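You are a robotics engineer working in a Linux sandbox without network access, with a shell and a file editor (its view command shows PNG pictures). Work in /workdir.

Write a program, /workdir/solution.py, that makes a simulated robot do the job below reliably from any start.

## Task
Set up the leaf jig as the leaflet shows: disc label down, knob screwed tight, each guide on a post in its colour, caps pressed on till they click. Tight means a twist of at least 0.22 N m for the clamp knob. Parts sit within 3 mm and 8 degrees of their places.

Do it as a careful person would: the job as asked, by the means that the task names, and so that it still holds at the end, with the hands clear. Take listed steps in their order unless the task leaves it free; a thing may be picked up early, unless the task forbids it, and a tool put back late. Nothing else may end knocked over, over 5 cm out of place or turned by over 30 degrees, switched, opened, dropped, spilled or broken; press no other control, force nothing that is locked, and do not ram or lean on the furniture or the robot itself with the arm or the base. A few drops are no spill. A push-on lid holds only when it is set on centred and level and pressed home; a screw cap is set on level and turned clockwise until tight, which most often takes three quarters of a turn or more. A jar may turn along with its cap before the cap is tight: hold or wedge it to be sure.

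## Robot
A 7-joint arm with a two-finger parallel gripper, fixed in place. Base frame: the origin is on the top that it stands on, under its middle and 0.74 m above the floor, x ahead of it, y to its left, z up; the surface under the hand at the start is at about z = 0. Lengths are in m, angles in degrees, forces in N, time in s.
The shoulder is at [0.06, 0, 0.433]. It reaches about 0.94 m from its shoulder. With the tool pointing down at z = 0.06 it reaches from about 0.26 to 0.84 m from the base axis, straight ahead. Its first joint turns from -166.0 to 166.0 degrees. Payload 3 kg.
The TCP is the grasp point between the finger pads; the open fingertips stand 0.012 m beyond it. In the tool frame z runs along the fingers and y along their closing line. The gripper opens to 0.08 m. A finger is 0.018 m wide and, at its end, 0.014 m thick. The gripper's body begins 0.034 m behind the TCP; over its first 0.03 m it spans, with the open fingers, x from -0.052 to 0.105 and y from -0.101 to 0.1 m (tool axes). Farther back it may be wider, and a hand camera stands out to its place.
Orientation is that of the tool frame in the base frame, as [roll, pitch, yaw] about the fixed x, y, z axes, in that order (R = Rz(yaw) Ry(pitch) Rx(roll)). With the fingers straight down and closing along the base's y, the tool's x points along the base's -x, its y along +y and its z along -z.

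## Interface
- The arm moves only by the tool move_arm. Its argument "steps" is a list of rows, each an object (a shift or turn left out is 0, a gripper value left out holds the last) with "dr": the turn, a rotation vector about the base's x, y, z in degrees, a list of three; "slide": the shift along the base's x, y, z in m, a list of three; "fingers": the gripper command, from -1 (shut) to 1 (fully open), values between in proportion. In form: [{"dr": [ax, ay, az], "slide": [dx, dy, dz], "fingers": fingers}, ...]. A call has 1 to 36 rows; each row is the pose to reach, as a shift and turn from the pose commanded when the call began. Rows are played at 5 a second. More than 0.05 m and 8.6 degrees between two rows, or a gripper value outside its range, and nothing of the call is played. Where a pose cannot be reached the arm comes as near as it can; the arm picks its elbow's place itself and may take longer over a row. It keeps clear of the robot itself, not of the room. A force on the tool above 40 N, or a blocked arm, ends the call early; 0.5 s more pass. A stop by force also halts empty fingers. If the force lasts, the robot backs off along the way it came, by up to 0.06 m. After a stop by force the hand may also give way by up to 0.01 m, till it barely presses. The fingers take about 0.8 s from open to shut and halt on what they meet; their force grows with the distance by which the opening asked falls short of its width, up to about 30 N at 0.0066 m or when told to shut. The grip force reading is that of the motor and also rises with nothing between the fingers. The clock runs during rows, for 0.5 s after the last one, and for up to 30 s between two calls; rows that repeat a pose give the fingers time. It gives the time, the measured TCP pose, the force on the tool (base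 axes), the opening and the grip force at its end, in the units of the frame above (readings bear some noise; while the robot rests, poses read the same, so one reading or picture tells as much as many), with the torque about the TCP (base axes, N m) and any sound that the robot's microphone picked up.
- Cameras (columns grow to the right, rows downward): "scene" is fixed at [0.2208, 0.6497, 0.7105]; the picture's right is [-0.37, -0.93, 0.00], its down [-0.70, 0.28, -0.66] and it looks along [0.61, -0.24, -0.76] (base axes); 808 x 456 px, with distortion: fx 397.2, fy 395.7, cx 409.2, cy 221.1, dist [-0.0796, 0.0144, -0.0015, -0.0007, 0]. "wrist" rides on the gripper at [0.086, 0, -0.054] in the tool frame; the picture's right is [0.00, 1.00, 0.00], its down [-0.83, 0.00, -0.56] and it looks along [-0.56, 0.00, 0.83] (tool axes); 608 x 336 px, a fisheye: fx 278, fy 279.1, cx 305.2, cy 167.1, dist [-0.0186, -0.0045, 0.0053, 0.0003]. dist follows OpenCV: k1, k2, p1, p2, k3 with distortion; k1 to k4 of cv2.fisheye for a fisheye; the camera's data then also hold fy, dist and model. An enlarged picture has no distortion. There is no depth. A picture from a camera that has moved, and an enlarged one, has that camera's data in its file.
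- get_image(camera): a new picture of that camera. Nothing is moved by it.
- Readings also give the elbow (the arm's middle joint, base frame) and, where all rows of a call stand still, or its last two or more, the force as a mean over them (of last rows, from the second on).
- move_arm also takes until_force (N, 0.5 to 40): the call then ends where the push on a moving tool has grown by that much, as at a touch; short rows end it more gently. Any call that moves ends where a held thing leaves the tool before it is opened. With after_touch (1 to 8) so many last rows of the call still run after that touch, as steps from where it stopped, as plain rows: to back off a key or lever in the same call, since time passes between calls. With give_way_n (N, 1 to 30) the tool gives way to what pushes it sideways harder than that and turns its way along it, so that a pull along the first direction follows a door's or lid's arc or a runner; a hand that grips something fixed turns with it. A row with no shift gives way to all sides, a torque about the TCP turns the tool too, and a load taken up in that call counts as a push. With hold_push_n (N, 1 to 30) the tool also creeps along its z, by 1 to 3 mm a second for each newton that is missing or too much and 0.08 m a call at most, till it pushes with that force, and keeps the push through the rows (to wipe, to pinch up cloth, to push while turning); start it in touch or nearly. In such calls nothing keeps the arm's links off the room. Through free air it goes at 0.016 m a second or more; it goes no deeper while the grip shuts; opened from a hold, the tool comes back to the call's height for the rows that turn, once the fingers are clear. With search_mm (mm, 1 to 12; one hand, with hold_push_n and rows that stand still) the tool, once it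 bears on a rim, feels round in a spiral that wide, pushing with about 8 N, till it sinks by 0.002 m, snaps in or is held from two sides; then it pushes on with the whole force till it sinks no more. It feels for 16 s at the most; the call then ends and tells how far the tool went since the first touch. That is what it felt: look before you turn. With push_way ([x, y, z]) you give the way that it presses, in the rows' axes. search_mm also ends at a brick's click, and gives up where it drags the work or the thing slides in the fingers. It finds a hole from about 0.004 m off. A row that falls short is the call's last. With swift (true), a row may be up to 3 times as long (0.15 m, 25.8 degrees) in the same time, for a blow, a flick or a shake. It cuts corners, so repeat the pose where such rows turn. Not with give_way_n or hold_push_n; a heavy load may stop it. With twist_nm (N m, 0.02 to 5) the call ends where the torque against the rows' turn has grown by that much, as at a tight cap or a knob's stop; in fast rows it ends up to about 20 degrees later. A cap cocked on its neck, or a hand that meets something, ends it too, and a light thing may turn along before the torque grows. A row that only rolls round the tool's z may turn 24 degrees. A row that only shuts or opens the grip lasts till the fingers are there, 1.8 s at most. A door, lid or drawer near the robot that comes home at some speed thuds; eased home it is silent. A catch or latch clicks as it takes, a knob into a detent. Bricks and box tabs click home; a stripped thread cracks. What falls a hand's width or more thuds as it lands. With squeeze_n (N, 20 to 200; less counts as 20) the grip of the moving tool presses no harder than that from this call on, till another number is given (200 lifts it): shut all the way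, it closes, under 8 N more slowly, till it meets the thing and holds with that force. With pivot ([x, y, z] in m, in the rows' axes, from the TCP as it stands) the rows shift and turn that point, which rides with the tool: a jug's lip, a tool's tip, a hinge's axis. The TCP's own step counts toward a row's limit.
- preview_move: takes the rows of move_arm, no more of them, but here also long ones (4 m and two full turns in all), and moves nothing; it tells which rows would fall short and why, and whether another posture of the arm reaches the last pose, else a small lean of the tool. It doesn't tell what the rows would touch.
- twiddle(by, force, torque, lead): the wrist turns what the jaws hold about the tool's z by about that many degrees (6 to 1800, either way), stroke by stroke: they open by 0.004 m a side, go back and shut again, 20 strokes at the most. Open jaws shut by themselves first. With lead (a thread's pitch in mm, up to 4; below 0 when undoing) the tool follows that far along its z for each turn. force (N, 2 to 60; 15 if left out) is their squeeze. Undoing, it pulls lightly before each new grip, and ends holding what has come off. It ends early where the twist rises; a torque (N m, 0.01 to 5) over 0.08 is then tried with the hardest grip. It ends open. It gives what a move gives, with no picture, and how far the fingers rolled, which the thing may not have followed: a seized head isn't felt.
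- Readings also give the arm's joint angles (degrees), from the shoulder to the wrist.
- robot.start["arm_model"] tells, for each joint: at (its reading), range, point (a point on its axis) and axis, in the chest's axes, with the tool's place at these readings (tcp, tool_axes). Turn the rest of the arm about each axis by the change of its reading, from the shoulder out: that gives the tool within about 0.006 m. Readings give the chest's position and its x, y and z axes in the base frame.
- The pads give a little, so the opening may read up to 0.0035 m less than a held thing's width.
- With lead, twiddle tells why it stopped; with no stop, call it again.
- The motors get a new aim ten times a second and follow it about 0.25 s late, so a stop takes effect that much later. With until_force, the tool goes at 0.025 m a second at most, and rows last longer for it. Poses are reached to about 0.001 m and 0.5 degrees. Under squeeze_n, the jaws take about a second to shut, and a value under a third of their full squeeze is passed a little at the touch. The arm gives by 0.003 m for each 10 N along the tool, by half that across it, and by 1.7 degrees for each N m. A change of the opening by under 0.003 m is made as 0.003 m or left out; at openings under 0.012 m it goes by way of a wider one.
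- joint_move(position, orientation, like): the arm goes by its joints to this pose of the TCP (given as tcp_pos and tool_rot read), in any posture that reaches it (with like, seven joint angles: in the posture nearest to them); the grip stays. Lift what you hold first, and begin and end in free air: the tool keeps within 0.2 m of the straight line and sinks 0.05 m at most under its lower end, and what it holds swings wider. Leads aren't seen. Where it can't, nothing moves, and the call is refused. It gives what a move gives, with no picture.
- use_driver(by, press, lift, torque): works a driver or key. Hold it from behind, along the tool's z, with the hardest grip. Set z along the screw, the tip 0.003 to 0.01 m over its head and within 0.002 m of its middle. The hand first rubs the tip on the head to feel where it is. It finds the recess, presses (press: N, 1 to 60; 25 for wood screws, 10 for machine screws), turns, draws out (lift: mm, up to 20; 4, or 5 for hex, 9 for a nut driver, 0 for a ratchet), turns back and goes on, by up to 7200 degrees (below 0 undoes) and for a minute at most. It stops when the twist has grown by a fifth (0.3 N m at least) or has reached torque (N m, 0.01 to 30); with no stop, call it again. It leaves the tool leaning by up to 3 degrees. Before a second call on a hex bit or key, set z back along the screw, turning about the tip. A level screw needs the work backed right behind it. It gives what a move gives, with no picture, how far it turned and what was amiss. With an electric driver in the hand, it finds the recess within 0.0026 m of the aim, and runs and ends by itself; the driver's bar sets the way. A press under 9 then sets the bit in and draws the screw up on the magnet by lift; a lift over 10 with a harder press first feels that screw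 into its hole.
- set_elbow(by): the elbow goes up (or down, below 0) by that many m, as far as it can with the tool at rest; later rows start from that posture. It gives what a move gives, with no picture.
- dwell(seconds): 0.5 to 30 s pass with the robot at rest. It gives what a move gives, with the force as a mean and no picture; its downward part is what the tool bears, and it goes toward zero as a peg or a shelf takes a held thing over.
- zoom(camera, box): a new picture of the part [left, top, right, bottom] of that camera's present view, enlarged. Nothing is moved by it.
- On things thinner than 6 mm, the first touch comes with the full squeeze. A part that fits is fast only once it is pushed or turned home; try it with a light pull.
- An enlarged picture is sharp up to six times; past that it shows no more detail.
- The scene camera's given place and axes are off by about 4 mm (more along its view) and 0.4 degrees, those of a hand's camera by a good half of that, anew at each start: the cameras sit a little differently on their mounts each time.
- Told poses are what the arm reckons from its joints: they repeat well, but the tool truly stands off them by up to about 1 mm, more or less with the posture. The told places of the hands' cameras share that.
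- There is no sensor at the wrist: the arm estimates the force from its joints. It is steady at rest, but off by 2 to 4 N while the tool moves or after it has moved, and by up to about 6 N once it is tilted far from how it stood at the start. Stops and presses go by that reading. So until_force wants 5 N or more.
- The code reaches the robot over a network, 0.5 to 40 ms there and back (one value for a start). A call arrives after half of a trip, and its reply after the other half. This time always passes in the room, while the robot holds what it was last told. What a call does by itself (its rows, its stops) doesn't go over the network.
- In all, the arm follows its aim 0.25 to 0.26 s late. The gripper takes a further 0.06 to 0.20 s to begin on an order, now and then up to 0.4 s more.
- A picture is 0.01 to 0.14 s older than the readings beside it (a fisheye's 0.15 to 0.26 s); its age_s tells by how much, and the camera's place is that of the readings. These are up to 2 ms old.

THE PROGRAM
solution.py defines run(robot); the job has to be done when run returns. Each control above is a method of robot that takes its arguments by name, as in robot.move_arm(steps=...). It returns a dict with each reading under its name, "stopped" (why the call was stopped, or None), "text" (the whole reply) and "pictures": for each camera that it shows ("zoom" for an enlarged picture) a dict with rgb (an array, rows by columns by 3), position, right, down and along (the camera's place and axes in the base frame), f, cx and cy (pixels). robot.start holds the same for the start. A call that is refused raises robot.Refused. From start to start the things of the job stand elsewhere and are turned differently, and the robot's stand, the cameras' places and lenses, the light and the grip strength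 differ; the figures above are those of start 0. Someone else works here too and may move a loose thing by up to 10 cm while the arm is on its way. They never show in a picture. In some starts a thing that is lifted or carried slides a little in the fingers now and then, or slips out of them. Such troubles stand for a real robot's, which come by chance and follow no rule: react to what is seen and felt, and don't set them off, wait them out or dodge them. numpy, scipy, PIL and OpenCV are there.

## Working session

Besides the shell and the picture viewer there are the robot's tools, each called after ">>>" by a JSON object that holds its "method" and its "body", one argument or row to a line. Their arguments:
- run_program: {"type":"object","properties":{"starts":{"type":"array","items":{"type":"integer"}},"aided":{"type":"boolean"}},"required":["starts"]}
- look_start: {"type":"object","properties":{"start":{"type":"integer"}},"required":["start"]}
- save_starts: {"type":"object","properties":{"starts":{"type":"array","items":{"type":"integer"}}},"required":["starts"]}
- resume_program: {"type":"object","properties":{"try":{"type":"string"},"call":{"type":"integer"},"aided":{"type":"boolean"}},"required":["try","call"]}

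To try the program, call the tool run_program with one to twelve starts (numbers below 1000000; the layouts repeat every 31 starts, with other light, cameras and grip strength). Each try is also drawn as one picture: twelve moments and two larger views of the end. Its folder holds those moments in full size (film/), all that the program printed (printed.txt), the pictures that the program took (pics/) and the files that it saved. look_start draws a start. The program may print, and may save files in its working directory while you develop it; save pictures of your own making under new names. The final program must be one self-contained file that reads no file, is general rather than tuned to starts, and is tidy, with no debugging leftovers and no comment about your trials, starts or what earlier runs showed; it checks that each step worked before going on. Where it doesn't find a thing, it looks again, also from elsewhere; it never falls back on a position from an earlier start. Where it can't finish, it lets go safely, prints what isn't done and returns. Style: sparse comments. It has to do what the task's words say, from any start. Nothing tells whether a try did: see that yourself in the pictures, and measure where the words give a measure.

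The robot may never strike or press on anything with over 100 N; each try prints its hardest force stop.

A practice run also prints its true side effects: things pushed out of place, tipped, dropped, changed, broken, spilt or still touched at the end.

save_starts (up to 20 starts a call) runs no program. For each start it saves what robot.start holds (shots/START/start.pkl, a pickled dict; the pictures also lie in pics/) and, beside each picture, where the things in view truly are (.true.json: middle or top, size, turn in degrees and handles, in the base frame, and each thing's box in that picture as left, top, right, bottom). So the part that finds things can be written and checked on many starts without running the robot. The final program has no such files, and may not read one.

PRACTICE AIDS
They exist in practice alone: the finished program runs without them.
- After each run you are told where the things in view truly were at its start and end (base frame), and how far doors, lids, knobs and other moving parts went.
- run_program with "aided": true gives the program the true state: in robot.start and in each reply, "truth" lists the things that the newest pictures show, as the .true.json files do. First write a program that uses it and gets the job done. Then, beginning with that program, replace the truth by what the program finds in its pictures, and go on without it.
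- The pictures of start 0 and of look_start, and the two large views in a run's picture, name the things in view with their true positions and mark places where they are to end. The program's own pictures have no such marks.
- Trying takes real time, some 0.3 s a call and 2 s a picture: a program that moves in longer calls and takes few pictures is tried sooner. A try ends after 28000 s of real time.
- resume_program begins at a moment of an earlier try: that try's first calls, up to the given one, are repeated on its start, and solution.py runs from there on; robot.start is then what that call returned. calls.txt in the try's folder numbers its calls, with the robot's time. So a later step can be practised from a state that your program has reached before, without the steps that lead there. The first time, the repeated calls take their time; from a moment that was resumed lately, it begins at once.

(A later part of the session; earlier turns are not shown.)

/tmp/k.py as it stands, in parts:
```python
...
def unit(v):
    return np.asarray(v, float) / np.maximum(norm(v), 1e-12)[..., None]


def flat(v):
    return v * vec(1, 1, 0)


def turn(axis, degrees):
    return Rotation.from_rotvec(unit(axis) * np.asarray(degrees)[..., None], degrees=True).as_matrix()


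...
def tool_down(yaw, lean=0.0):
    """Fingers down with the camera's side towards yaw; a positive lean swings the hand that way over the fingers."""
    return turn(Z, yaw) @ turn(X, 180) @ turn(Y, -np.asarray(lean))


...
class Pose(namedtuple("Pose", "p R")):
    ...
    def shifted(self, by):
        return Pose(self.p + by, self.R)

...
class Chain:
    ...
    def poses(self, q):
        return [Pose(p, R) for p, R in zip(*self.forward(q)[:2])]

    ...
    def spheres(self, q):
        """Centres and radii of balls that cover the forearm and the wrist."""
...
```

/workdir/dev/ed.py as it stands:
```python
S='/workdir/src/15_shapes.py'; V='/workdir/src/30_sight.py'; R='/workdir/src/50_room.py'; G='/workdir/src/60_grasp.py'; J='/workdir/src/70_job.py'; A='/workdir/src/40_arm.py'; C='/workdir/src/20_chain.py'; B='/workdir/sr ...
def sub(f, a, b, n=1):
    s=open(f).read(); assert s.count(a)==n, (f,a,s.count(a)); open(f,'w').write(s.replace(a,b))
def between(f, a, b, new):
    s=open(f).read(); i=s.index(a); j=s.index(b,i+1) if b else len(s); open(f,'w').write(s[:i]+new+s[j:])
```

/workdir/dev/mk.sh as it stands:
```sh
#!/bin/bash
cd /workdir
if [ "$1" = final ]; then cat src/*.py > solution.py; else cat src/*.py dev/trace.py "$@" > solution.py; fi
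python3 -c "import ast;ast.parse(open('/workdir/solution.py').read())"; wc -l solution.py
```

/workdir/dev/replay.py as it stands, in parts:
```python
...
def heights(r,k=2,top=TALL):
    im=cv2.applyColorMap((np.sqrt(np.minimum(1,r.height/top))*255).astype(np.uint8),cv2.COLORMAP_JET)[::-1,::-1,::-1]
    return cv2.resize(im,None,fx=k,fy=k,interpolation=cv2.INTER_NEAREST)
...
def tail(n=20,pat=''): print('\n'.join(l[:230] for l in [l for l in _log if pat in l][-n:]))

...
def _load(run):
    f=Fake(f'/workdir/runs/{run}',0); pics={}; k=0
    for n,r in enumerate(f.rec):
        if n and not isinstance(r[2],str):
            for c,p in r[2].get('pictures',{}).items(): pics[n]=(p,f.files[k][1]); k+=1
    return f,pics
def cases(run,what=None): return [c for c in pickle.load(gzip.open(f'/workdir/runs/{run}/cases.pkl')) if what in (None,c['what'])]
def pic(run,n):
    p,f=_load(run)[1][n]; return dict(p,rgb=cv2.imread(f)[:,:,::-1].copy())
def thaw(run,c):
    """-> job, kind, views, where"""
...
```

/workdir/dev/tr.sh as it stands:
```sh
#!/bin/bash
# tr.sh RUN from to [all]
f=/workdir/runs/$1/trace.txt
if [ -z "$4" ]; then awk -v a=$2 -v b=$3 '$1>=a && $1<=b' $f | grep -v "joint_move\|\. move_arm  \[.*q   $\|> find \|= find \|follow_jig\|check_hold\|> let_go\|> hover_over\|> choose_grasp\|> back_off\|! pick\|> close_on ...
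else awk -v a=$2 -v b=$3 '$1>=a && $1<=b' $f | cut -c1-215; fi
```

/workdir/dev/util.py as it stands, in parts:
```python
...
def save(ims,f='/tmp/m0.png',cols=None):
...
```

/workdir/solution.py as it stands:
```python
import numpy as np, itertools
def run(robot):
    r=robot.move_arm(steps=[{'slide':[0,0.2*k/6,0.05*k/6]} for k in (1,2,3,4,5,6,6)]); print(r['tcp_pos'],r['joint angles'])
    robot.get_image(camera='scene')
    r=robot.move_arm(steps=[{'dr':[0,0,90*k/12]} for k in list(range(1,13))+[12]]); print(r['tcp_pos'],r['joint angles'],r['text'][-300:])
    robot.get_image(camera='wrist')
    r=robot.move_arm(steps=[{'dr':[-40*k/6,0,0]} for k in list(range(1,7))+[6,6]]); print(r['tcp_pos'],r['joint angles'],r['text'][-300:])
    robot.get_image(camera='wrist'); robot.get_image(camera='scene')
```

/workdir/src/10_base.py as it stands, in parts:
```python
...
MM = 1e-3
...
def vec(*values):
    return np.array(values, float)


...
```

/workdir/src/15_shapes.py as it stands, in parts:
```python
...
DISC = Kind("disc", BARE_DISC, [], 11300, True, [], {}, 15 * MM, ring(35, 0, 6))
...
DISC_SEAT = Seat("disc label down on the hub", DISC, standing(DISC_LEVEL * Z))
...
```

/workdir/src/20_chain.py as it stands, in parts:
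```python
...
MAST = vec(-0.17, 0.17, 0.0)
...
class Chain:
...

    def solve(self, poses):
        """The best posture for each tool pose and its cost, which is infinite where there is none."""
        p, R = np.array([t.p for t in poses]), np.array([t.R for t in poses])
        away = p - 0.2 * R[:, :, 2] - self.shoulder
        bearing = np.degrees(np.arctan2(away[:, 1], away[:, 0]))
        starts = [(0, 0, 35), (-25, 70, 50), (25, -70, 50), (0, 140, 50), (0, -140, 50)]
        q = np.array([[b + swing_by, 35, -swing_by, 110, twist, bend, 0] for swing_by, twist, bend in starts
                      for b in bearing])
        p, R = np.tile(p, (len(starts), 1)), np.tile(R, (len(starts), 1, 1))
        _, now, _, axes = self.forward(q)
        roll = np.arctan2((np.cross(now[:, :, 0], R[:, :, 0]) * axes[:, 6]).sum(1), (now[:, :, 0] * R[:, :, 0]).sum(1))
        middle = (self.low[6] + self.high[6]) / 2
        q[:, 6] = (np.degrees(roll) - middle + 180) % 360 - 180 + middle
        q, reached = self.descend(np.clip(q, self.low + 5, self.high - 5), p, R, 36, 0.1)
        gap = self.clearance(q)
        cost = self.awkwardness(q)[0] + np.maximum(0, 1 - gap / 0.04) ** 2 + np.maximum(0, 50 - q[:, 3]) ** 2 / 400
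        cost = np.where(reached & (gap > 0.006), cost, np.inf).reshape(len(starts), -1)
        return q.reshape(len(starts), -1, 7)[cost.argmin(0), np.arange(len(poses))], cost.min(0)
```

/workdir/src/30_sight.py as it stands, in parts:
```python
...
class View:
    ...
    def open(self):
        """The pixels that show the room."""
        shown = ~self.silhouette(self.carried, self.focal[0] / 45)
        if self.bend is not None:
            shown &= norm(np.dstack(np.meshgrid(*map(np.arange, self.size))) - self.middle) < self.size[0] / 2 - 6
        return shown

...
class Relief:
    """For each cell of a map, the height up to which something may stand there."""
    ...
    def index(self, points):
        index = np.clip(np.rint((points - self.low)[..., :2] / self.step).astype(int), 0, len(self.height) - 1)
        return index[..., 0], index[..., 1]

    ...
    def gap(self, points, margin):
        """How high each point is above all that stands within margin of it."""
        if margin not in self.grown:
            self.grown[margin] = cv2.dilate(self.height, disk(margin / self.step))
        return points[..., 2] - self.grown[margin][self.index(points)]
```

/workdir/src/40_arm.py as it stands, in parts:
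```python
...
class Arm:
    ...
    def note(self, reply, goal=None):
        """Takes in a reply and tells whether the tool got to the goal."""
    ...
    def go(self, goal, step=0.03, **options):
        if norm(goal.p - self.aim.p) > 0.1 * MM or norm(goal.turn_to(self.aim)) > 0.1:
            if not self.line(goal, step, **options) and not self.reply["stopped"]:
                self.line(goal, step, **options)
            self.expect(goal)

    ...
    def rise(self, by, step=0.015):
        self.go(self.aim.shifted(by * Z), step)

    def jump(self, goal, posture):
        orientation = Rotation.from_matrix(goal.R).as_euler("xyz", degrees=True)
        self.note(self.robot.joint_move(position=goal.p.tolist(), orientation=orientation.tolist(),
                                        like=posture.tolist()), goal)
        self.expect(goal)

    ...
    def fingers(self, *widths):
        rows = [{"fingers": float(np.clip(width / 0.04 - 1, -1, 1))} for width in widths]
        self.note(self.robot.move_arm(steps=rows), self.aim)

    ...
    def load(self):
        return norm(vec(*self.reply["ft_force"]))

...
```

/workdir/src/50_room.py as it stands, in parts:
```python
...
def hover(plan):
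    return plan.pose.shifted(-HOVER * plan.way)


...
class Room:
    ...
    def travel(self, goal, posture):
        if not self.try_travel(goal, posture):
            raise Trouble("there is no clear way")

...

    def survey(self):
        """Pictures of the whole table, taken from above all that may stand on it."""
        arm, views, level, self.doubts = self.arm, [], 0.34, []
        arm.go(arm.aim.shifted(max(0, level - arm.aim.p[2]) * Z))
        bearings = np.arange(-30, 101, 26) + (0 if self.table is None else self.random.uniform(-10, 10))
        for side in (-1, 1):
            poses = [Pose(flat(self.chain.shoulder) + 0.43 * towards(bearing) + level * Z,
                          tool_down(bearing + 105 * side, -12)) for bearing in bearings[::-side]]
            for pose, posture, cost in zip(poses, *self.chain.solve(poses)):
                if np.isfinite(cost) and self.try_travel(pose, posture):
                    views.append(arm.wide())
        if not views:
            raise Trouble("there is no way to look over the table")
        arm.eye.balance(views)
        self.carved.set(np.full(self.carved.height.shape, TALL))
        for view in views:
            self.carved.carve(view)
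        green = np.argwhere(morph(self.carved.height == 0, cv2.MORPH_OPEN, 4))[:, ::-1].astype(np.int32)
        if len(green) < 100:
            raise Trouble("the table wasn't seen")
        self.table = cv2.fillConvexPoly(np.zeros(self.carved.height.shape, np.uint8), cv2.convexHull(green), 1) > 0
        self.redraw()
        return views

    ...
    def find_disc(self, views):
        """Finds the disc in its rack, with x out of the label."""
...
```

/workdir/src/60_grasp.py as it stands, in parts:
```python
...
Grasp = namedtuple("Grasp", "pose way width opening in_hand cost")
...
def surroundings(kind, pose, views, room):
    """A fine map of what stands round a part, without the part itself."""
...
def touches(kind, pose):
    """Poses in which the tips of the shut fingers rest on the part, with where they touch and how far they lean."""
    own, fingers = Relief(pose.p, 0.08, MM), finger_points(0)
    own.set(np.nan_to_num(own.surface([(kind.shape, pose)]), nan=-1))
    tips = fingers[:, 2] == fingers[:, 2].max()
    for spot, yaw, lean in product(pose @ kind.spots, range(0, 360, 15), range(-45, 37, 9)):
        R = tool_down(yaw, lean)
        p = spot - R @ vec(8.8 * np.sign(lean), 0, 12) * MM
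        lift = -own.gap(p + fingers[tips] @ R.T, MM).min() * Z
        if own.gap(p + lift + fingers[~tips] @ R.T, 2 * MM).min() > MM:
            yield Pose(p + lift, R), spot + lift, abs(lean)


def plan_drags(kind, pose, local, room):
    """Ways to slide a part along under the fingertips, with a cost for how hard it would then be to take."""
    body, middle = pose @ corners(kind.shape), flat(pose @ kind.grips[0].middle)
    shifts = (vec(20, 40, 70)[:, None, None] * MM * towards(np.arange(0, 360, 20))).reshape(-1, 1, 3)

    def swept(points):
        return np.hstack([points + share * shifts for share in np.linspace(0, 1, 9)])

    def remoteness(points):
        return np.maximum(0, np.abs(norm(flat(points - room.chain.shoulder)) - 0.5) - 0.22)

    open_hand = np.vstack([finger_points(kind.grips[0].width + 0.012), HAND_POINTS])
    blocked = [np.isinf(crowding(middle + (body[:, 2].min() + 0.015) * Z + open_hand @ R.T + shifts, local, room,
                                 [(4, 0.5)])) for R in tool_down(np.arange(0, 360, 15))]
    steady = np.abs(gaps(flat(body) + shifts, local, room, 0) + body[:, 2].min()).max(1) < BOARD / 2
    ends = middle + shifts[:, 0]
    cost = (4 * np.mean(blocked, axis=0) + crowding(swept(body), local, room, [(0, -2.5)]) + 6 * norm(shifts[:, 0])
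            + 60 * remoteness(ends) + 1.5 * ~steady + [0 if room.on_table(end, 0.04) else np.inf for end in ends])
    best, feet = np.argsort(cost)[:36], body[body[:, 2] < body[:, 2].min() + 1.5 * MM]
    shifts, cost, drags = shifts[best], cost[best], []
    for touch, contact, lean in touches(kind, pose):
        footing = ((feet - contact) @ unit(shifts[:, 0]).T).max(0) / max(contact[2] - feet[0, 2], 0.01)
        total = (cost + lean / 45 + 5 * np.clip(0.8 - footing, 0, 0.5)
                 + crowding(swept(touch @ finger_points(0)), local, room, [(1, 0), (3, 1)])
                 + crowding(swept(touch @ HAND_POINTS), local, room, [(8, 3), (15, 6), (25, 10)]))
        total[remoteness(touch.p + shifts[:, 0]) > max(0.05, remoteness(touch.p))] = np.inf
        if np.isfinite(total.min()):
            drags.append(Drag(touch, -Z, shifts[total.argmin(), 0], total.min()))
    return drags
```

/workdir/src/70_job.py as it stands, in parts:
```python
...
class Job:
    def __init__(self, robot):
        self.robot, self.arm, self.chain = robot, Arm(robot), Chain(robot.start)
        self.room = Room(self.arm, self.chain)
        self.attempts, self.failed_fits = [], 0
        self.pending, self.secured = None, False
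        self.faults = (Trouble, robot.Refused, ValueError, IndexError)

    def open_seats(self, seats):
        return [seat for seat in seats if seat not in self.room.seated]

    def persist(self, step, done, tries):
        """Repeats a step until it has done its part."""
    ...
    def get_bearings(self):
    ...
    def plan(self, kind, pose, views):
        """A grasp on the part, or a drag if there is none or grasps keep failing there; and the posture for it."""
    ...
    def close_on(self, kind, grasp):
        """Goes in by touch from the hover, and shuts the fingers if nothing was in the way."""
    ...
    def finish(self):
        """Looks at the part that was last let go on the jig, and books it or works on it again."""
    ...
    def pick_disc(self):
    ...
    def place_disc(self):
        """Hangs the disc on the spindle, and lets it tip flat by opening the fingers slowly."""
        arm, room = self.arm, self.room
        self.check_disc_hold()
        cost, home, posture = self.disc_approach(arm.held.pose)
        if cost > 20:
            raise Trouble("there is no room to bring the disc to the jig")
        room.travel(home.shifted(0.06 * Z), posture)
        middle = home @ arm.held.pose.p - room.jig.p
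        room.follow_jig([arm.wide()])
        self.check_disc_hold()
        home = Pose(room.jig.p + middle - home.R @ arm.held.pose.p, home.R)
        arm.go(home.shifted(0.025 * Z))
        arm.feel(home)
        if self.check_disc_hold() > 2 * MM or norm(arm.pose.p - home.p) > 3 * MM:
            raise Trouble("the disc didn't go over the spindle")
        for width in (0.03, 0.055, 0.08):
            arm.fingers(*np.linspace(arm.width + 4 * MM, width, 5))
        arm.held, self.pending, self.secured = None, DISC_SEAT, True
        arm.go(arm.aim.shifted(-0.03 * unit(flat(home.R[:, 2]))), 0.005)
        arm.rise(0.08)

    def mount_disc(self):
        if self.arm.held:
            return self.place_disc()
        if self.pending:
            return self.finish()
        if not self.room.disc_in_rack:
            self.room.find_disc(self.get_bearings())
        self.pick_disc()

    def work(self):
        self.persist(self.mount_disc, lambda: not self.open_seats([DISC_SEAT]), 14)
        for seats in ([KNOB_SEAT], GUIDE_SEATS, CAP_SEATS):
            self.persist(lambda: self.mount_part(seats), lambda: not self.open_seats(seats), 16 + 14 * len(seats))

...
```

```bash
cd /workdir/dev; grep -l REFUSED ../runs/*/trace.txt; cat replay.py | head -70; ./tr.sh 028_start114 556 590 all | head -50
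```

```text
../runs/017_start19/trace.txt
../runs/017_start9/trace.txt
../runs/019_start49/trace.txt
../runs/020_start104/trace.txt
../runs/028_start104/trace.txt
../runs/028_start119/trace.txt
"""replay.py RUN [stop_call] : feeds recorded replies to the current sources; use from other scripts via play()"""
import pickle,glob,sys,os
REPLAY=True
_own=globals().get('OWN')
_src=open(glob.glob(f'/workdir/runs/{_own}')[0]+'/solution.py').read().split('# ======== DEV TRACE')[0] if _own else ''.join(open(f).read() for f in sorted(glob.glob('/workdir/src/*.py')))
exec(_src+open('/workdir/dev/trace.py').read())
from util import save
class Stop(BaseException): pass
class Fake:
    class Refused(Exception): pass
    def __init__(s,run,stop):
        s.run=run; s.rec=pickle.load(open(run+'/replies.pkl','rb')); s.n=0; s.stop=stop; s.start=s.fill(s.rec[0],0)
        s.files=sorted((int(os.path.basename(f).split('_')[0]),f) for f in glob.glob(run+'/pics/*.png') if not os.path.basename(f).startswith('000'))
    def fill(s,r,n):
        for c,p in r.get('pictures',{}).items():
            f=f'{s.run}/pics/000_{c}.png' if n==0 else s.files.pop(0)[1]
            p['rgb']=cv2.imread(f)[:,:,::-1].copy()
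        return r
    def __getattr__(s,name):
        def call(**k):
            s.n+=1
            if s.n>s.stop or s.n>=len(s.rec): raise Stop('end')
            nm,kk,r=s.rec[s.n]
            if nm!=name: raise Stop(f'diverged at {s.n}: {name} vs {nm}')
            if isinstance(r,str): raise s.Refused(r)
            return s.fill(r,s.n)
        return call
JOBS=[]
_init=Job.__init__
def _i(self,robot): _init(self,robot); JOBS.append(self)
Job.__init__=_i
_RUN=run
def play(run,stop=10**9):
    run=f'/workdir/runs/{run}'
    try: _RUN(Fake(run,stop))
    except Stop as e:
        import sys; print(e); tb=sys.exc_info()[2]; fr={}
        while tb: fr[tb.tb_frame.f_code.co_name]=tb.tb_frame.f_locals; tb=tb.tb_next
        return JOBS[-1],fr
    return JOBS[-1],{}
def heights(r,k=2,top=TALL):
    im=cv2.applyColorMap((np.sqrt(np.minimum(1,r.height/top))*255).astype(np.uint8),cv2.COLORMAP_JET)[::-1,::-1,::-1]
    return cv2.resize(im,None,fx=k,fy=k,interpolation=cv2.INTER_NEAREST)
COL=dict(green=(0,160,0),wood=(200,160,90),white=(255,255,255),red=(255,0,0),bluish=(0,200,255),blue=(0,0,255),brass=(255,255,0),black=(255,0,255))
def lab(v):
    im=np.full(v.rgb.shape,70,np.uint8)
    for k,c in COL.items(): im[v.masks[k]]=c
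    im[~v.open]=v.rgb[~v.open]
    return im
def draw(v,scene,k=1):
    im=cv2.resize(np.clip(v.rgb*1.3,0,255).astype(np.uint8),None,fx=k,fy=k,interpolation=cv2.INTER_CUBIC)
    for shape,pose in scene:
        if pose is None: continue
        pts=visible_outline(shape,pose,[s for s in v.carried if s[0] is not shape],v.camera.p)[0]
        for u in ((v.pixels(pose@pts)+.5)*k-.5).round().astype(int): cv2.circle(im,tuple(int(a) for a in u),1,(255,255,0),-1)
    return im
def show_fits(a,b,cols=4,w=400):
    ims=[]
    for n,shape,pose,views in _S['fits']:
        if a<=n<=b:
            for v in views:
                im=draw(v,[(shape,pose)]); im=cv2.resize(im,(w,w*im.shape[0]//im.shape[1]),interpolation=cv2.INTER_AREA); cv2.putText(im,str(n),(3,14),0,.5,(255,255,0)); ims.append(im)
    save(ims[:cols*3],cols=min(cols,len(ims)))
def tail(n=20,pat=''): print('\n'.join(l[:230] for l in [l for l in _log if pat in l][-n:]))

import gzip
KINDS={k.name:k for k in [*LOOSE_KINDS,DISC]}; SEATS={x.name:x for x in [DISC_SEAT,KNOB_SEAT,*GUIDE_SEATS,*CAP_SEATS]}
@lru_cache(2)
def _load(run):
    f=Fake(f'/workdir/runs/{run}',0); pics={}; k=0
 556   = examine [[V,V,V],[255.2  73.3  17. ]] 1.2s
 556   = recognise Fit(<[255.9  74.   14.1] tilt 179.7@166 x@95.1> s=0.94 sup=499) 0.9s
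 556     truth black post cap [ 0.9 -0.  -0.1] 180
 556  = find [<[255.9  74.   14.1] tilt 179.7@166 x@95.1>,[V,V,V]] 2.1s
 556  > plan cap <[255.9  74.   14.1] tilt 179.7@166 x@95.1> [V,V,V]
 556   = plan_grasps [14] 0.8s
 556  = plan [Grasp(<[256.   74.2  17.1] tilt 142.5@-115 x@-114.7> open 32 inhand <[-1.6 -0.   2.4] tilt 37.4@180 x@144.0> cost 14.60),[ 43.  29. -11. 159. -31.  28.  -1.]] 0.9s
 557  . move_arm  [355.6 -35.8 307.3] F [ 0.2 -1.6  1.1] w 0.0308 0.0 q   
 558  . joint_move  [328.2  44.  201.7] F [ 3.4 -2.4  0.4] w 0.0308 0.1 q [ 18  -8  -6 167 -16  38 -71]  
 559  . joint_move  [256.7  74.2 100.2] F [ 2.9 -2.  -0.3] w 0.0308 0.1 q [ 39  19  -8 163 -31  34  -3]  
 560  . move_arm {'until_force': 12} [255.6  74.2  61.9] F [ 3.  -2.1  0.9] w 0.0308 0.2 q   
 562    fit Fit(<[255.1  73.9  14.1] tilt 179.7@166 x@94.9> s=0.86 sup=135) moved [-0.8 -0.1 -0. ] [-0.  -0.  -0.2]
 562  > close_on cap Grasp(<[255.3  74.1  17. ] tilt 142.5@-115 x@-114.7> open 32 inhand <[-1.6 -0.   2.4] tilt 37.4@180 x@144.0> cost 14.60)
 564   . move_arm  [255.6  74.2  62. ] F [ 3.  -2.1  0.9] w 0.0308 0.0 q   
 565   . move_arm {'until_force': 7} [255.3  74.3  17.3] F [ 2.9 -1.2  0.7] w 0.0308 0.1 q   
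 566   . move_arm  [255.3  74.3  17.3] F [ 2.9 -1.3  0.9] w 0.0173 27.7 q   
 567  . move_arm  [255.1  74.5  60.9] F [ 1.8 -0.5  1. ] w 0.0 22.2 q  stopped in row 5: the held thing left the tool; the commanded pose is now the measured one 
 567 ! pick Trouble("the arm didn't get there (stopped in row 5: the held thing left the tool; the commanded pose is now the measured one)")
 567 > back_off
 569  . move_arm  [255.   74.5 119.7] F [ 2.8 -0.8 -0.2] w 0.0 21.7 q   
 569 > pick cap
 569  > find cap
 569   = best_lead [255.1  74.4  17. ] 0.0s
 569   > examine cap [255.1  74.4  17. ]
 570    . joint_move  [288.5  96.7 169.7] F [ 1.4 -1.6 -0.6] w 0.0 22.1 q [ 26   5  -1 160  -4  49  -2]  
 575    . joint_move  [326.4 116.3 208.5] F [ 1.3 -0.9  0.7] w 0.0 22.0 q [ 25  -4   0 160  -4  46 -63]  
 576    . joint_move  [357.8 134.2 254.6] F [ 1.9 -1.5 -1. ] w 0.0 21.9 q [  29  -13   -4  161   -3   43 -123]  
 577    . joint_move  [382.7 147.7 307. ] F [-0.3 -1.7 -1.4] w 0.0 21.7 q [  29  -22   -4  162   -3   40 -184]  
 582    . joint_move  [382.6   0.6 307.1] F [ 0.4 -1.  -0.4] w 0.0 22.3 q [   2  -29   -2  168   -2   41 -150]  
 586   = examine [[V,V,V],[232.6  61.9  17. ]] 1.2s
 586   = recognise Fit(<[226.3  59.4   6.7] tilt 87.9@28 x@-84.0> s=0.93 sup=422) 1.2s
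 586     truth black post cap [-0.3 -0.1 -2.1] 88
 586  = find [<[226.3  59.4   6.7] tilt 87.9@28 x@-84.0>,[V,V,V]] 2.4s
 586  > plan cap <[226.3  59.4   6.7] tilt 87.9@28 x@-84.0> [V,V,V]
 586   = plan_grasps [] 0.7s
 586   = plan_drags [] 1.1s
 586  ! plan Trouble('there is no clear way to the cap')
 586 ! pick Trouble('there is no clear way to the cap')
 586 > back_off
 587 > pick cap
 587  > find cap
 587   = best_lead [297.7 751.6  17. ] 0.0s
 587   > examine cap [297.7 751.6  17. ]
 588    . joint_move  [524.8 332.6 343.2] F [ 0.  -3.3 -1. ] w 0.0 22.0 q [  35    4    0  133   -4   27 -156]  
 589    . joint_move  [283.  714.3 170.5] F [-1.7 -2.7 -1.7] w 0.0 22.1 q [  81   49  -10  100   -9   -2 -159]  
 590    . move_arm  [280.8 715.2 169.6] F [-1.1 -2.5 -1.6] w 0.0 22.1 q   
```

```bash
cd /workdir/dev; sed -n 70,110p replay.py; grep -B2 -A4 REFUSED ../runs/028_start119/trace.txt | cut -c1-200; grep -B3 -A3 "there is no clear way'" ../runs/028_start119/trace.txt ../runs/028_start113/trace.txt -h| cut -c1-200 | head -50
```

```text
    f=Fake(f'/workdir/runs/{run}',0); pics={}; k=0
    for n,r in enumerate(f.rec):
        if n and not isinstance(r[2],str):
            for c,p in r[2].get('pictures',{}).items(): pics[n]=(p,f.files[k][1]); k+=1
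    return f,pics
def cases(run,what=None): return [c for c in pickle.load(gzip.open(f'/workdir/runs/{run}/cases.pkl')) if what in (None,c['what'])]
def pic(run,n):
    p,f=_load(run)[1][n]; return dict(p,rgb=cv2.imread(f)[:,:,::-1].copy())
def thaw(run,c):
    """-> job, kind, views, where"""
    if isinstance(c,int): c=[x for x in cases(run) if x['n']>=c][0]
    job=Job(_load(run)[0]); r=job.room; P=lambda p: p and Pose(*p); eye=job.arm.eye
    eye.mount,eye.cast=P(c['mount']),c['cast']; job.arm.joints=c['joints']; job.arm.aim=job.arm.pose=P(c['aim'])
    r.jig,r.rack,r.leaflet=P(c['jig']),P(c['rack']),P(c['leaflet']); r.seated=[SEATS[x] for x in c['seated']]
    r.carved.set(c['carved']/500); r.table=np.unpackbits(c['table'])[:r.carved.height.size].reshape(r.carved.height.shape)>0; r.redraw()
    views=[]
    for n,hand,w,held in c['views']:
        hand=P(hand); views.append(View(pic(run,n),eye,hand,[(hand_shape(round(w/MM)),hand)]+([(KINDS[held[0]].shape,hand@P(held[1]))] if held else [])))
    _S['truth']=c['truth']
    return job,KINDS[c['kind']],views,(P(c['where']) if isinstance(c['where'],tuple) else c['where'])
 339  > hover_over [blue guide on blue post 1]
 340   . move_arm  [217.1 106.8 120.1] F [ 0.5 -1.2 -2.5] w 0.0214 35.8 q   
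 341   REFUSED joint_move it found no way there; nothing moved
 342   . move_arm  [234.8 115.9 116.3] F [-1.1 -3.2 -0.8] w 0.0214 36.1 q   
 343   . move_arm  [250.2 129.5 113.8] F [-1.6 -0.7 -0.7] w 0.0214 36.1 q   
 344   . move_arm  [262.1 146.1 111.5] F [-0.2 -1.5 -0.3] w 0.0214 36.1 q   
 345   . move_arm  [269.3 165.4 110.4] F [ 0.  -1.6 -1.5] w 0.0214 35.5 q   
 623  = check_hold 0.0011 0.0s
 623    held <[-6.4 -0.1 12.3] tilt 120.9@-1 x@-90.7>
 623 > set_down
 623 ! set_down Trouble('there is no clear way')
 623 > back_off
 625  . move_arm  [ 73.6 497.3 120.1] F [ 0.1  0.2 -2.1] w 0.0168 35.8 q   
 625 > set_down
--
 536  = check_hold 0.0017 0.0s
 536    held <[-7.   0.3 12.6] tilt 120.3@-1 x@-91.2>
 536 > set_down
 536 ! set_down Trouble('there is no clear way')
 536 > back_off
 538  . move_arm  [ 67.8 497.8 120.4] F [ 0.9 -0.4 -0.2] w 0.017 41.9 q   
 538 > set_down
```

```bash
cd /workdir/dev; cat > t20.py <<'EOF'
exec(open('replay.py').read())
run='028_start114'
c=[x for x in cases(run,'plan')][-1]
job,kind,views,pose=thaw(run,c)
local=surroundings(kind,pose,views,job.room)
ims=[cv2.resize(v.rgb,(400,400)) for v in views]+[cv2.resize(heights(local,3),(400,400))]
r=job.room.relief; i,j=r.index(pose.p); sub=Relief(pose.p,0.2,5*MM); sub.height=r.height[i-40:i+41,j-40:j+41]
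ims.append(heights(sub,5)[:400,:400])
f,pics=_load(run); n=[k for k in pics if k<c['views'][0][0]][-1]
ims.append(cv2.resize(pic(run,n)['rgb'],(400,221)))
save(ims,cols=3)
EOF
python3 t20.py
```

```text
(no output)
```

View /tmp/m0.png

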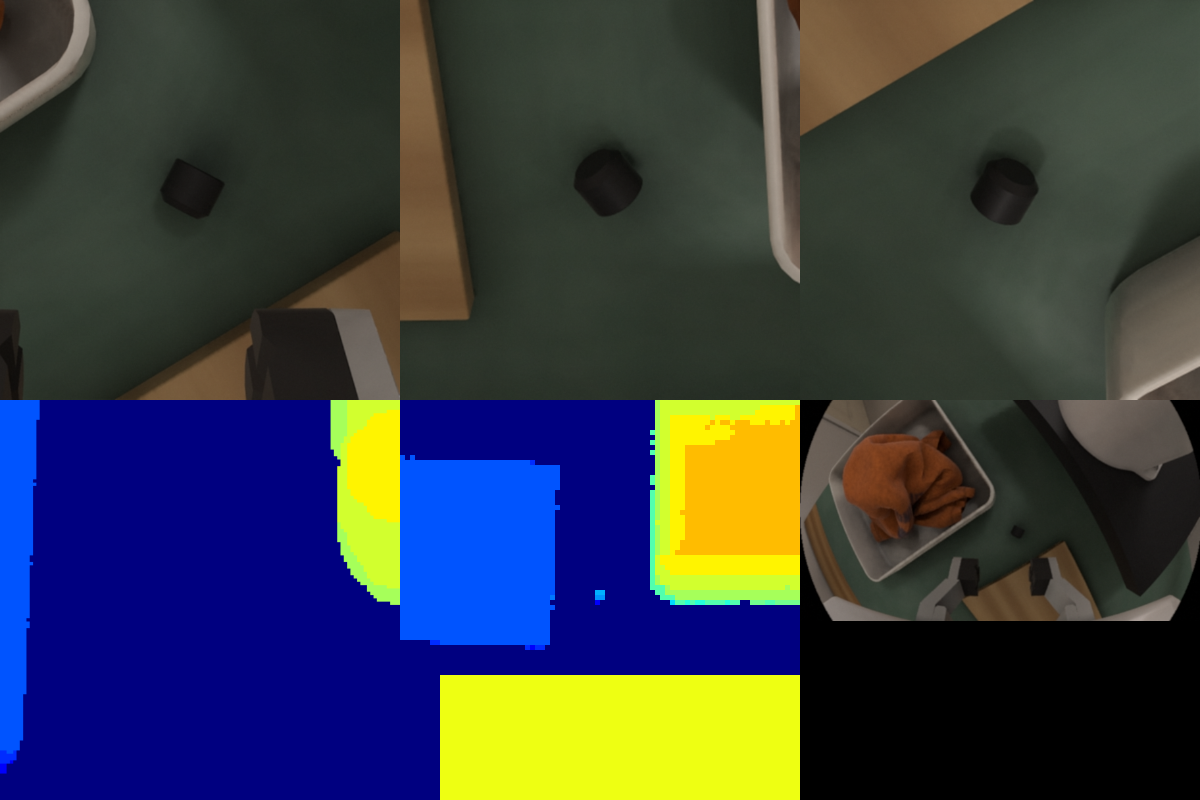

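```bash
cd /workdir/dev; cat > /tmp/e.py <<'EOF'
exec(open('/workdir/dev/ed.py').read())
between(G, "    for spot, yaw, lean in product(pose @ kind.spots", "\n\ndef plan_drags", '''    for spot, yaw, lean, roll in product(pose @ kind.spots, range(0, 360, 15), range(-45, 37, 9), (0, -20, 20)):
        R = tool_down(yaw, lean) @ turn(X, roll)
        p = spot - R @ vec(8.8 * np.sign(lean), 14.4 * np.sign(roll), 12) * MM
        lift = -own.gap(p + fingers[tips] @ R.T, MM).min() * Z
        if own.gap(p + lift + fingers[~tips] @ R.T, 2 * MM).min() > MM:
            yield Pose(p + lift, R), spot + lift, abs(lean) / 45 + abs(roll) / 10
''')
sub(G, "with where they touch and how far they lean", "with where they touch and a cost for leaning")
sub(G, "for touch, contact, lean in touches(kind, pose):", "for touch, contact, leaning in touches(kind, pose):")
sub(G, "total = (cost + lean / 45 + 5", "total = (cost + leaning + 5")

sub(J, "self.pending, self.secured = None, False\n        self.faults", "self.pending, self.secured, self.disc_release = None, False, None\n        self.faults")
sub(J, """        for width in (0.03, 0.055, 0.08):
""", """        self.disc_release = Grasp(home, home.R[:, 2], 1.2 * MM, 0.03, arm.held.pose, 0), posture
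        for width in (0.03, 0.055, 0.08):
""")
between(J, "    def mount_disc(self):", "    def work(self):", '''    def retake_disc(self):
        """Shuts the fingers again where they let go, in case the disc has stayed aslant on the spindle."""
        grasp, posture = self.disc_release
        self.pending = DISC_SEAT
        self.arm.fingers(grasp.opening)
        self.room.travel(hover(grasp), posture)
        self.close_on(DISC, grasp)
        self.arm.rise(0.05, 0.005)

    def mount_disc(self):
        if self.arm.held:
            self.place_disc()
        elif self.pending:
            self.finish()
        elif self.disc_release:
            self.retake_disc()
        elif self.room.disc_in_rack:
            self.pick_disc()
        else:
            self.room.find_disc(self.get_bearings())

''')
sub(J, "lambda: not self.open_seats([DISC_SEAT]), 14)", "lambda: not self.open_seats([DISC_SEAT]), 18)")

sub(C, '''    def solve(self, poses):''', '''    def hooks_mast(self, q):
        """Whether the forearm reaches round the far side of the mast."""
        loop = np.vstack([self.shoulder, self.spheres(q)[0][0]])
        return cv2.pointPolygonTest(loop[:, :2].astype(np.float32), MAST[:2].tolist(), False) > 0

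    def solve(self, poses):''')
sub(R, '''    def survey(self):''', '''    def unwind(self):
        """Frees the arm from the mast: outwards, on past it, upright, and down again at the front."""
        arm = self.arm
        arm.go(arm.aim.shifted(0.2 * unit(flat(arm.aim.p - self.chain.shoulder))))
        past = arm.joints + vec(55, 0, 0, 0, 0, 0, 0)
        upright = vec(past[0], 0, past[2], 40, *past[4:])
        for stop in (past, upright, vec(45, 0, 0, 40, 0, 50, 0), vec(45, -20, 0, 130, 0, 50, 0)):
            path = np.linspace(arm.joints, stop, 4)[1:]
            for pose, posture in zip(self.chain.poses(path), path):
                arm.jump(pose, posture)

    def survey(self):''')
sub(R, '''        arm.go(arm.aim.shifted(max(0, level - arm.aim.p[2]) * Z))
        bearings''', '''        if self.chain.hooks_mast(arm.joints):
            self.unwind()
        arm.go(arm.aim.shifted(max(0, level - arm.aim.p[2]) * Z))
        bearings''')
EOF
python3 /tmp/e.py
cat > t20.py <<'EOF'
exec(open('replay.py').read())
run='028_start114'
for c in [x for x in cases(run,'plan')][-2:]:
    job,kind,views,pose=thaw(run,c)
    try: job.plan(kind,pose,views)
    except Trouble as e: print(e)
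tail(12)
ch=job.chain
for q in ([47,-48,76,158,60,56,73],[126,7,-18,141,4,32,105],[73,-18,35,147,14,48,98],[66,-24,29,154,16,48,82]): print(ch.hooks_mast(np.array(q,float)))
EOF
python3 t20.py
```

```text
   0 > plan cap <[226.6  59.4   7.1] tilt 87.0@28 x@-47.0> [V,V,V]
   0  = plan_grasps [] 0.8s
   0  = plan_drags [Drag(<[233.6  51.6  33.8] tilt 158.1@-97 x@-30.0> by [20.  34.6  0. ] cost 13.80)] 3.6s
   0 = plan [Drag(<[233.6  51.6  33.8] tilt 158.1@-97 x@-30.0> by [20.  34.6  0. ] cost 13.80),[  64.   31.   -8.  172.   56.   -7. -146.]] 5.0s
   0 > plan cap <[226.7  59.4   6.6] tilt 87.0@28 x@88.9> [V,V,V]
   0  = plan_grasps [] 0.7s
   0  = plan_drags [Drag(<[233.7  51.6  33.4] tilt 158.1@-97 x@-30.0> by [20.  34.6  0. ] cost 13.94)] 3.3s
   0 = plan [Drag(<[233.7  51.6  33.4] tilt 158.1@-97 x@-30.0> by [20.  34.6  0. ] cost 13.94),[  64.   32.   -8.  172.   55.   -7. -146.]] 4.6s
True
False
False
False
```

```bash
cd /workdir/dev; cat > x_perch.py <<'EOF'

_da0 = Job.disc_approach
def _da(self, hold):
    c, home, q = _da0(self, hold)
    if self.disc_release is None: home = home.shifted(1.5 * MM * home.R[:, 2] + 2.0 * MM * Z)
    return c, home, q
Job.disc_approach = _da
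def _work(self):
    self.persist(self.mount_disc, lambda: not self.open_seats([DISC_SEAT]), 18)
Job.work = _work
_MAXT = 4
EOF
sed -i 's/home = Pose(room.jig.p + middle - home.R @ arm.held.pose.p, home.R)/&/' ../src/70_job.py; ./mk.sh dev/x_perch.py
```

```text
1963 solution.py
```

>>> {"method": "run_program", "body": {
  "starts": [104,105,122,123],
  "aided": true
}}

```text
start 104: the program ran to its end; ended at 171 s after 128 calls; force stops 0; side effects: none; picture: runs/032_start104/film.png
truly, at the start (base frame, m): leaf jig base middle [0.265, 0.52, 0.029], turned -90.0 degrees; recordable disc middle [0.336, 0.735, 0.071], turned 90.0 degrees; red arc guide middle [0.18, 0.79, 0.017], turned 103.0 degrees; blue arc guide middle [0.17, 0.67, 0.015], turned 78.0 degrees; red arc guide middle [0.204, 0.393, 0.019], turned -78.0 degrees; blue arc guide middle [0.232, 0.257, 0.019], turned -180.0 degrees; black post cap middle [0.257, 0.734, 0.019], turned 20.0 degrees; black post cap middle [0.283, 0.684, 0.019], turned -58.0 degrees; black post cap middle [0.302, 0.402, 0.019], turned -6.0 degrees; black post cap middle [0.263, 0.187, 0.007], turned -17.0 degrees; clamp knob middle [0.34, 0.28, 0.029], turned 92.0 degrees
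truly, at the end (base frame, m): leaf jig base middle [0.265, 0.52, 0.029], turned -90.0 degrees; recordable disc middle [0.265, 0.52, 0.037], turned 91.0 degrees; red arc guide middle [0.18, 0.79, 0.017], turned 103.0 degrees; blue arc guide middle [0.17, 0.67, 0.015], turned 78.0 degrees; red arc guide middle [0.204, 0.393, 0.019], turned -78.0 degrees; blue arc guide middle [0.232, 0.257, 0.019], turned -180.0 degrees; black post cap middle [0.257, 0.734, 0.019], turned 20.0 degrees; black post cap middle [0.283, 0.684, 0.019], turned -58.0 degrees; black post cap middle [0.302, 0.402, 0.019], turned -6.0 degrees; black post cap middle [0.263, 0.187, 0.007], turned -17.0 degrees; clamp knob middle [0.34, 0.28, 0.029], turned 92.0 degrees; leaf jig leaflet middle [0.541, 0.582, 0.133], turned -93.0 degrees; jig knob board middle [0.275, 0.305, 0.006], turned -90.0 degrees; jig disc board middle [0.275, 0.735, 0.016], turned -90.0 degrees
Not done: knob screwed tight; red guide on red post 1; blue guide on blue post 1; red guide on red post 2; blue guide on blue post 2; cap on red post 1; cap on blue post 1; cap on red post 2; cap on blue post 2
calls 128 wall 167 cpu 10

start 105: the program ran to its end; ended at 153 s after 117 calls; force stops 0; side effects: none; picture: runs/032_start105/film.png
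truly, at the start (base frame, m): leaf jig base middle [0.555, 0.18, 0.029], turned -135.0 degrees; recordable disc middle [0.758, 0.281, 0.071], turned 45.0 degrees; red arc guide middle [0.712, 0.447, 0.019], turned 28.0 degrees; blue arc guide middle [0.59, 0.333, 0.018], turned -153.0 degrees; red arc guide middle [0.416, 0.083, 0.019], turned 135.0 degrees; blue arc guide middle [0.346, 0.018, 0.019], turned 135.0 degrees; black post cap middle [0.719, 0.296, 0.019], turned 79.0 degrees; black post cap middle [0.44, -0.023, 0.019], turned -132.0 degrees; black post cap middle [0.468, 0.149, 0.007], turned -143.0 degrees; clamp knob middle [0.319, -0.087, 0.017], turned -46.0 degrees
truly, at the end (base frame, m): leaf jig base middle [0.555, 0.18, 0.029], turned -135.0 degrees; recordable disc middle [0.555, 0.18, 0.037], turned 45.0 degrees; red arc guide middle [0.712, 0.447, 0.019], turned 28.0 degrees; blue arc guide middle [0.59, 0.333, 0.018], turned -154.0 degrees; red arc guide middle [0.416, 0.083, 0.019], turned 135.0 degrees; blue arc guide middle [0.346, 0.018, 0.019], turned 135.0 degrees; black post cap middle [0.719, 0.296, 0.019], turned 79.0 degrees; black post cap middle [0.44, -0.023, 0.019], turned -132.0 degrees; black post cap middle [0.468, 0.149, 0.007], turned -143.0 degrees; clamp knob middle [0.319, -0.087, 0.017], turned -46.0 degrees; leaf jig leaflet middle [0.76, 0.045, 0.133], turned -128.0 degrees; jig knob board middle [0.41, 0.021, 0.006], turned -135.0 degrees; jig disc board middle [0.714, 0.325, 0.016], turned -135.0 degrees
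Not done: knob screwed tight; red guide on red post 1; blue guide on blue post 1; red guide on red post 2; blue guide on blue post 2; cap on red post 1; cap on blue post 1; cap on red post 2; cap on blue post 2
calls 117 wall 155 cpu 10

start 122: the program ran to its end; ended at 149 s after 117 calls; force stops 0; side effects: none; picture: runs/032_start122/film.png
truly, at the start (base frame, m): leaf jig base middle [0.196, 0.477, 0.029], turned -9.0 degrees; recordable disc middle [0.337, 0.685, 0.071], turned 90.0 degrees; red arc guide middle [0.217, 0.777, 0.019], turned -69.0 degrees; blue arc guide middle [0.226, 0.636, 0.019], turned 32.0 degrees; red arc guide middle [0.225, 0.318, 0.019], turned -49.0 degrees; blue arc guide middle [0.232, 0.207, 0.019], turned -180.0 degrees; black post cap middle [0.302, 0.613, 0.019], turned 100.0 degrees; black post cap middle [0.308, 0.722, 0.019], turned 73.0 degrees; black post cap middle [0.378, 0.268, 0.007], turned 103.0 degrees; black post cap middle [0.285, 0.173, 0.019], turned 153.0 degrees; clamp knob middle [0.426, 0.085, 0.017], turned 116.0 degrees; jig disc board middle [0.275, 0.685, 0.016], turned -90.0 degrees; jig knob board middle [0.275, 0.255, 0.006], turned -90.0 degrees; leaf jig leaflet middle [0.529, 0.559, 0.133], turned -103.0 degrees
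truly, at the end (base frame, m): leaf jig base middle [0.196, 0.477, 0.029], turned -9.0 degrees; recordable disc middle [0.196, 0.477, 0.037], turned 82.0 degrees; red arc guide middle [0.216, 0.777, 0.019], turned -69.0 degrees; blue arc guide middle [0.225, 0.636, 0.019], turned 32.0 degrees; red arc guide middle [0.225, 0.318, 0.019], turned -49.0 degrees; blue arc guide middle [0.232, 0.207, 0.019], turned -180.0 degrees; black post cap middle [0.302, 0.613, 0.019], turned 100.0 degrees; black post cap middle [0.308, 0.722, 0.019], turned 73.0 degrees; black post cap middle [0.378, 0.268, 0.007], turned 103.0 degrees; black post cap middle [0.285, 0.173, 0.019], turned 153.0 degrees; clamp knob middle [0.426, 0.085, 0.017], turned 116.0 degrees; jig knob board middle [0.275, 0.255, 0.006], turned -90.0 degrees; jig disc board middle [0.275, 0.685, 0.016], turned -90.0 degrees; leaf jig leaflet middle [0.529, 0.559, 0.133], turned -103.0 degrees
Not done: knob screwed tight; red guide on red post 1; blue guide on blue post 1; red guide on red post 2; blue guide on blue post 2; cap on red post 1; cap on blue post 1; cap on red post 2; cap on blue post 2
calls 117 wall 150 cpu 10

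start 123: the program ran to its end; ended at 148 s after 117 calls; force stops 0; side effects: none; picture: runs/032_start123/film.png
truly, at the start (base frame, m): leaf jig base middle [0.52, 0.145, 0.029], turned -135.0 degrees; recordable disc middle [0.722, 0.246, 0.071], turned 45.0 degrees; red arc guide middle [0.74, 0.459, 0.007], turned 173.0 degrees; blue arc guide middle [0.579, 0.275, 0.019], turned -180.0 degrees; red arc guide middle [0.381, 0.048, 0.019], turned 135.0 degrees; blue arc guide middle [0.31, -0.018, 0.019], turned 135.0 degrees; black post cap middle [0.706, 0.272, 0.019], turned 148.0 degrees; black post cap middle [0.655, 0.249, 0.019], turned 105.0 degrees; black post cap middle [0.49, 0.054, 0.01], turned -94.0 degrees; black post cap middle [0.426, -0.081, 0.019], turned -108.0 degrees; clamp knob middle [0.371, -0.115, 0.029], turned -11.0 degrees
truly, at the end (base frame, m): leaf jig base middle [0.52, 0.145, 0.029], turned -135.0 degrees; recordable disc middle [0.52, 0.145, 0.037], turned 45.0 degrees; red arc guide middle [0.74, 0.459, 0.007], turned 173.0 degrees; blue arc guide middle [0.579, 0.275, 0.019], turned -180.0 degrees; red arc guide middle [0.381, 0.048, 0.019], turned 135.0 degrees; blue arc guide middle [0.31, -0.018, 0.019], turned 135.0 degrees; black post cap middle [0.706, 0.272, 0.019], turned 148.0 degrees; black post cap middle [0.655, 0.249, 0.019], turned 105.0 degrees; black post cap middle [0.49, 0.054, 0.01], turned -94.0 degrees; black post cap middle [0.426, -0.081, 0.019], turned -108.0 degrees; clamp knob middle [0.371, -0.115, 0.029], turned -11.0 degrees; leaf jig leaflet middle [0.657, -0.074, 0.133], turned -144.0 degrees; jig knob board middle [0.375, -0.014, 0.006], turned -135.0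 degrees; jig disc board middle [0.679, 0.29, 0.016], turned -135.0 degrees
Not done: knob screwed tight; red guide on red post 1; blue guide on blue post 1; red guide on red post 2; blue guide on blue post 2; cap on red post 1; cap on blue post 1; cap on red post 2; cap on blue post 2
calls 117 wall 154 cpu 10
```

```bash
cd /workdir/dev; sed -i 's/1.5 \* MM \* home.R\[:, 2\] + 2.0 \* MM \* Z/2.5 * MM * home.R[:, 2] + 5.0 * MM * Z/' x_perch.py; ./mk.sh dev/x_perch.py
```

```text
1963 solution.py
```

>>> {"method": "run_program", "body": {
  "starts": [105,122],
  "aided": true
}}

```text
start 105: the program ran to its end; ended at 153 s after 117 calls; force stops 0; side effects: none; picture: runs/033_start105/film.png
truly, at the start (base frame, m): leaf jig base middle [0.555, 0.18, 0.029], turned -135.0 degrees; recordable disc middle [0.758, 0.281, 0.071], turned 45.0 degrees; red arc guide middle [0.712, 0.447, 0.019], turned 28.0 degrees; blue arc guide middle [0.59, 0.333, 0.018], turned -153.0 degrees; red arc guide middle [0.416, 0.083, 0.019], turned 135.0 degrees; blue arc guide middle [0.346, 0.018, 0.019], turned 135.0 degrees; black post cap middle [0.719, 0.296, 0.019], turned 79.0 degrees; black post cap middle [0.44, -0.023, 0.019], turned -132.0 degrees; black post cap middle [0.468, 0.149, 0.007], turned -143.0 degrees; clamp knob middle [0.319, -0.087, 0.017], turned -46.0 degrees
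truly, at the end (base frame, m): leaf jig base middle [0.555, 0.18, 0.029], turned -135.0 degrees; recordable disc middle [0.555, 0.18, 0.037], turned 45.0 degrees; red arc guide middle [0.712, 0.447, 0.019], turned 28.0 degrees; blue arc guide middle [0.59, 0.333, 0.018], turned -153.0 degrees; red arc guide middle [0.416, 0.083, 0.019], turned 135.0 degrees; blue arc guide middle [0.346, 0.018, 0.019], turned 135.0 degrees; black post cap middle [0.719, 0.296, 0.019], turned 79.0 degrees; black post cap middle [0.44, -0.023, 0.019], turned -132.0 degrees; black post cap middle [0.468, 0.149, 0.007], turned -143.0 degrees; clamp knob middle [0.319, -0.087, 0.017], turned -46.0 degrees; leaf jig leaflet middle [0.76, 0.045, 0.133], turned -128.0 degrees; jig knob board middle [0.41, 0.021, 0.006], turned -135.0 degrees; jig disc board middle [0.714, 0.325, 0.016], turned -135.0 degrees
Not done: knob screwed tight; red guide on red post 1; blue guide on blue post 1; red guide on red post 2; blue guide on blue post 2; cap on red post 1; cap on blue post 1; cap on red post 2; cap on blue post 2
calls 117 wall 136 cpu 10

start 122: the program ran to its end; ended at 163 s after 120 calls; force stops 0; side effects: none; picture: runs/033_start122/film.png
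truly, at the start (base frame, m): leaf jig base middle [0.196, 0.477, 0.029], turned -9.0 degrees; recordable disc middle [0.337, 0.685, 0.071], turned 90.0 degrees; red arc guide middle [0.217, 0.777, 0.019], turned -69.0 degrees; blue arc guide middle [0.226, 0.636, 0.019], turned 32.0 degrees; red arc guide middle [0.225, 0.318, 0.019], turned -49.0 degrees; blue arc guide middle [0.232, 0.207, 0.019], turned -180.0 degrees; black post cap middle [0.302, 0.613, 0.019], turned 100.0 degrees; black post cap middle [0.308, 0.722, 0.019], turned 73.0 degrees; black post cap middle [0.378, 0.268, 0.007], turned 103.0 degrees; black post cap middle [0.285, 0.173, 0.019], turned 153.0 degrees; clamp knob middle [0.426, 0.085, 0.017], turned 116.0 degrees; jig disc board middle [0.275, 0.685, 0.016], turned -90.0 degrees; jig knob board middle [0.275, 0.255, 0.006], turned -90.0 degrees; leaf jig leaflet middle [0.529, 0.559, 0.133], turned -103.0 degrees
truly, at the end (base frame, m): leaf jig base middle [0.196, 0.477, 0.029], turned -9.0 degrees; recordable disc middle [0.196, 0.477, 0.037], turned 80.0 degrees; red arc guide middle [0.216, 0.777, 0.019], turned -69.0 degrees; blue arc guide middle [0.225, 0.636, 0.019], turned 32.0 degrees; red arc guide middle [0.225, 0.318, 0.019], turned -49.0 degrees; blue arc guide middle [0.232, 0.207, 0.019], turned -180.0 degrees; black post cap middle [0.301, 0.613, 0.019], turned 100.0 degrees; black post cap middle [0.307, 0.722, 0.019], turned 73.0 degrees; black post cap middle [0.378, 0.268, 0.007], turned 103.0 degrees; black post cap middle [0.285, 0.173, 0.019], turned 153.0 degrees; clamp knob middle [0.426, 0.085, 0.017], turned 116.0 degrees; jig knob board middle [0.275, 0.255, 0.006], turned -90.0 degrees; jig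 disc board middle [0.274, 0.685, 0.016], turned -90.0 degrees; leaf jig leaflet middle [0.529, 0.559, 0.133], turned -103.0 degrees
Not done: knob screwed tight; red guide on red post 1; blue guide on blue post 1; red guide on red post 2; blue guide on blue post 2; cap on red post 1; cap on blue post 1; cap on red post 2; cap on blue post 2
calls 120 wall 144 cpu 10
```

```bash
cd /workdir; cat src/*.py > solution.py; cat >> solution.py <<'EOF'

import pickle
def run(robot):
    s = pickle.load(open('/workdir/runs/028_start105/replies.pkl','rb'))[0] if False else None
    arm = Arm.__new__(Arm); arm.robot, arm.held = robot, None; arm.note(robot.dwell(seconds=0.5))
    home = arm.pose
    def look(tag):
        r = robot.get_image(camera='wrist'); print(tag, arm.pose.p, arm.width, [(t['centre'], t['tilt']) for t in r['truth'] if 'recordable' in t['name']])
    look('held')
    for width in (0.03, 0.055, 0.08):
        arm.fingers(*np.linspace(arm.width + 4 * MM, width, 5)); look('open')
    arm.go(arm.aim.shifted(-0.03 * unit(flat(home.R[:, 2]))), 0.005); look('back')
    arm.rise(0.08); look('up')
EOF
```

```text
(no output)
```

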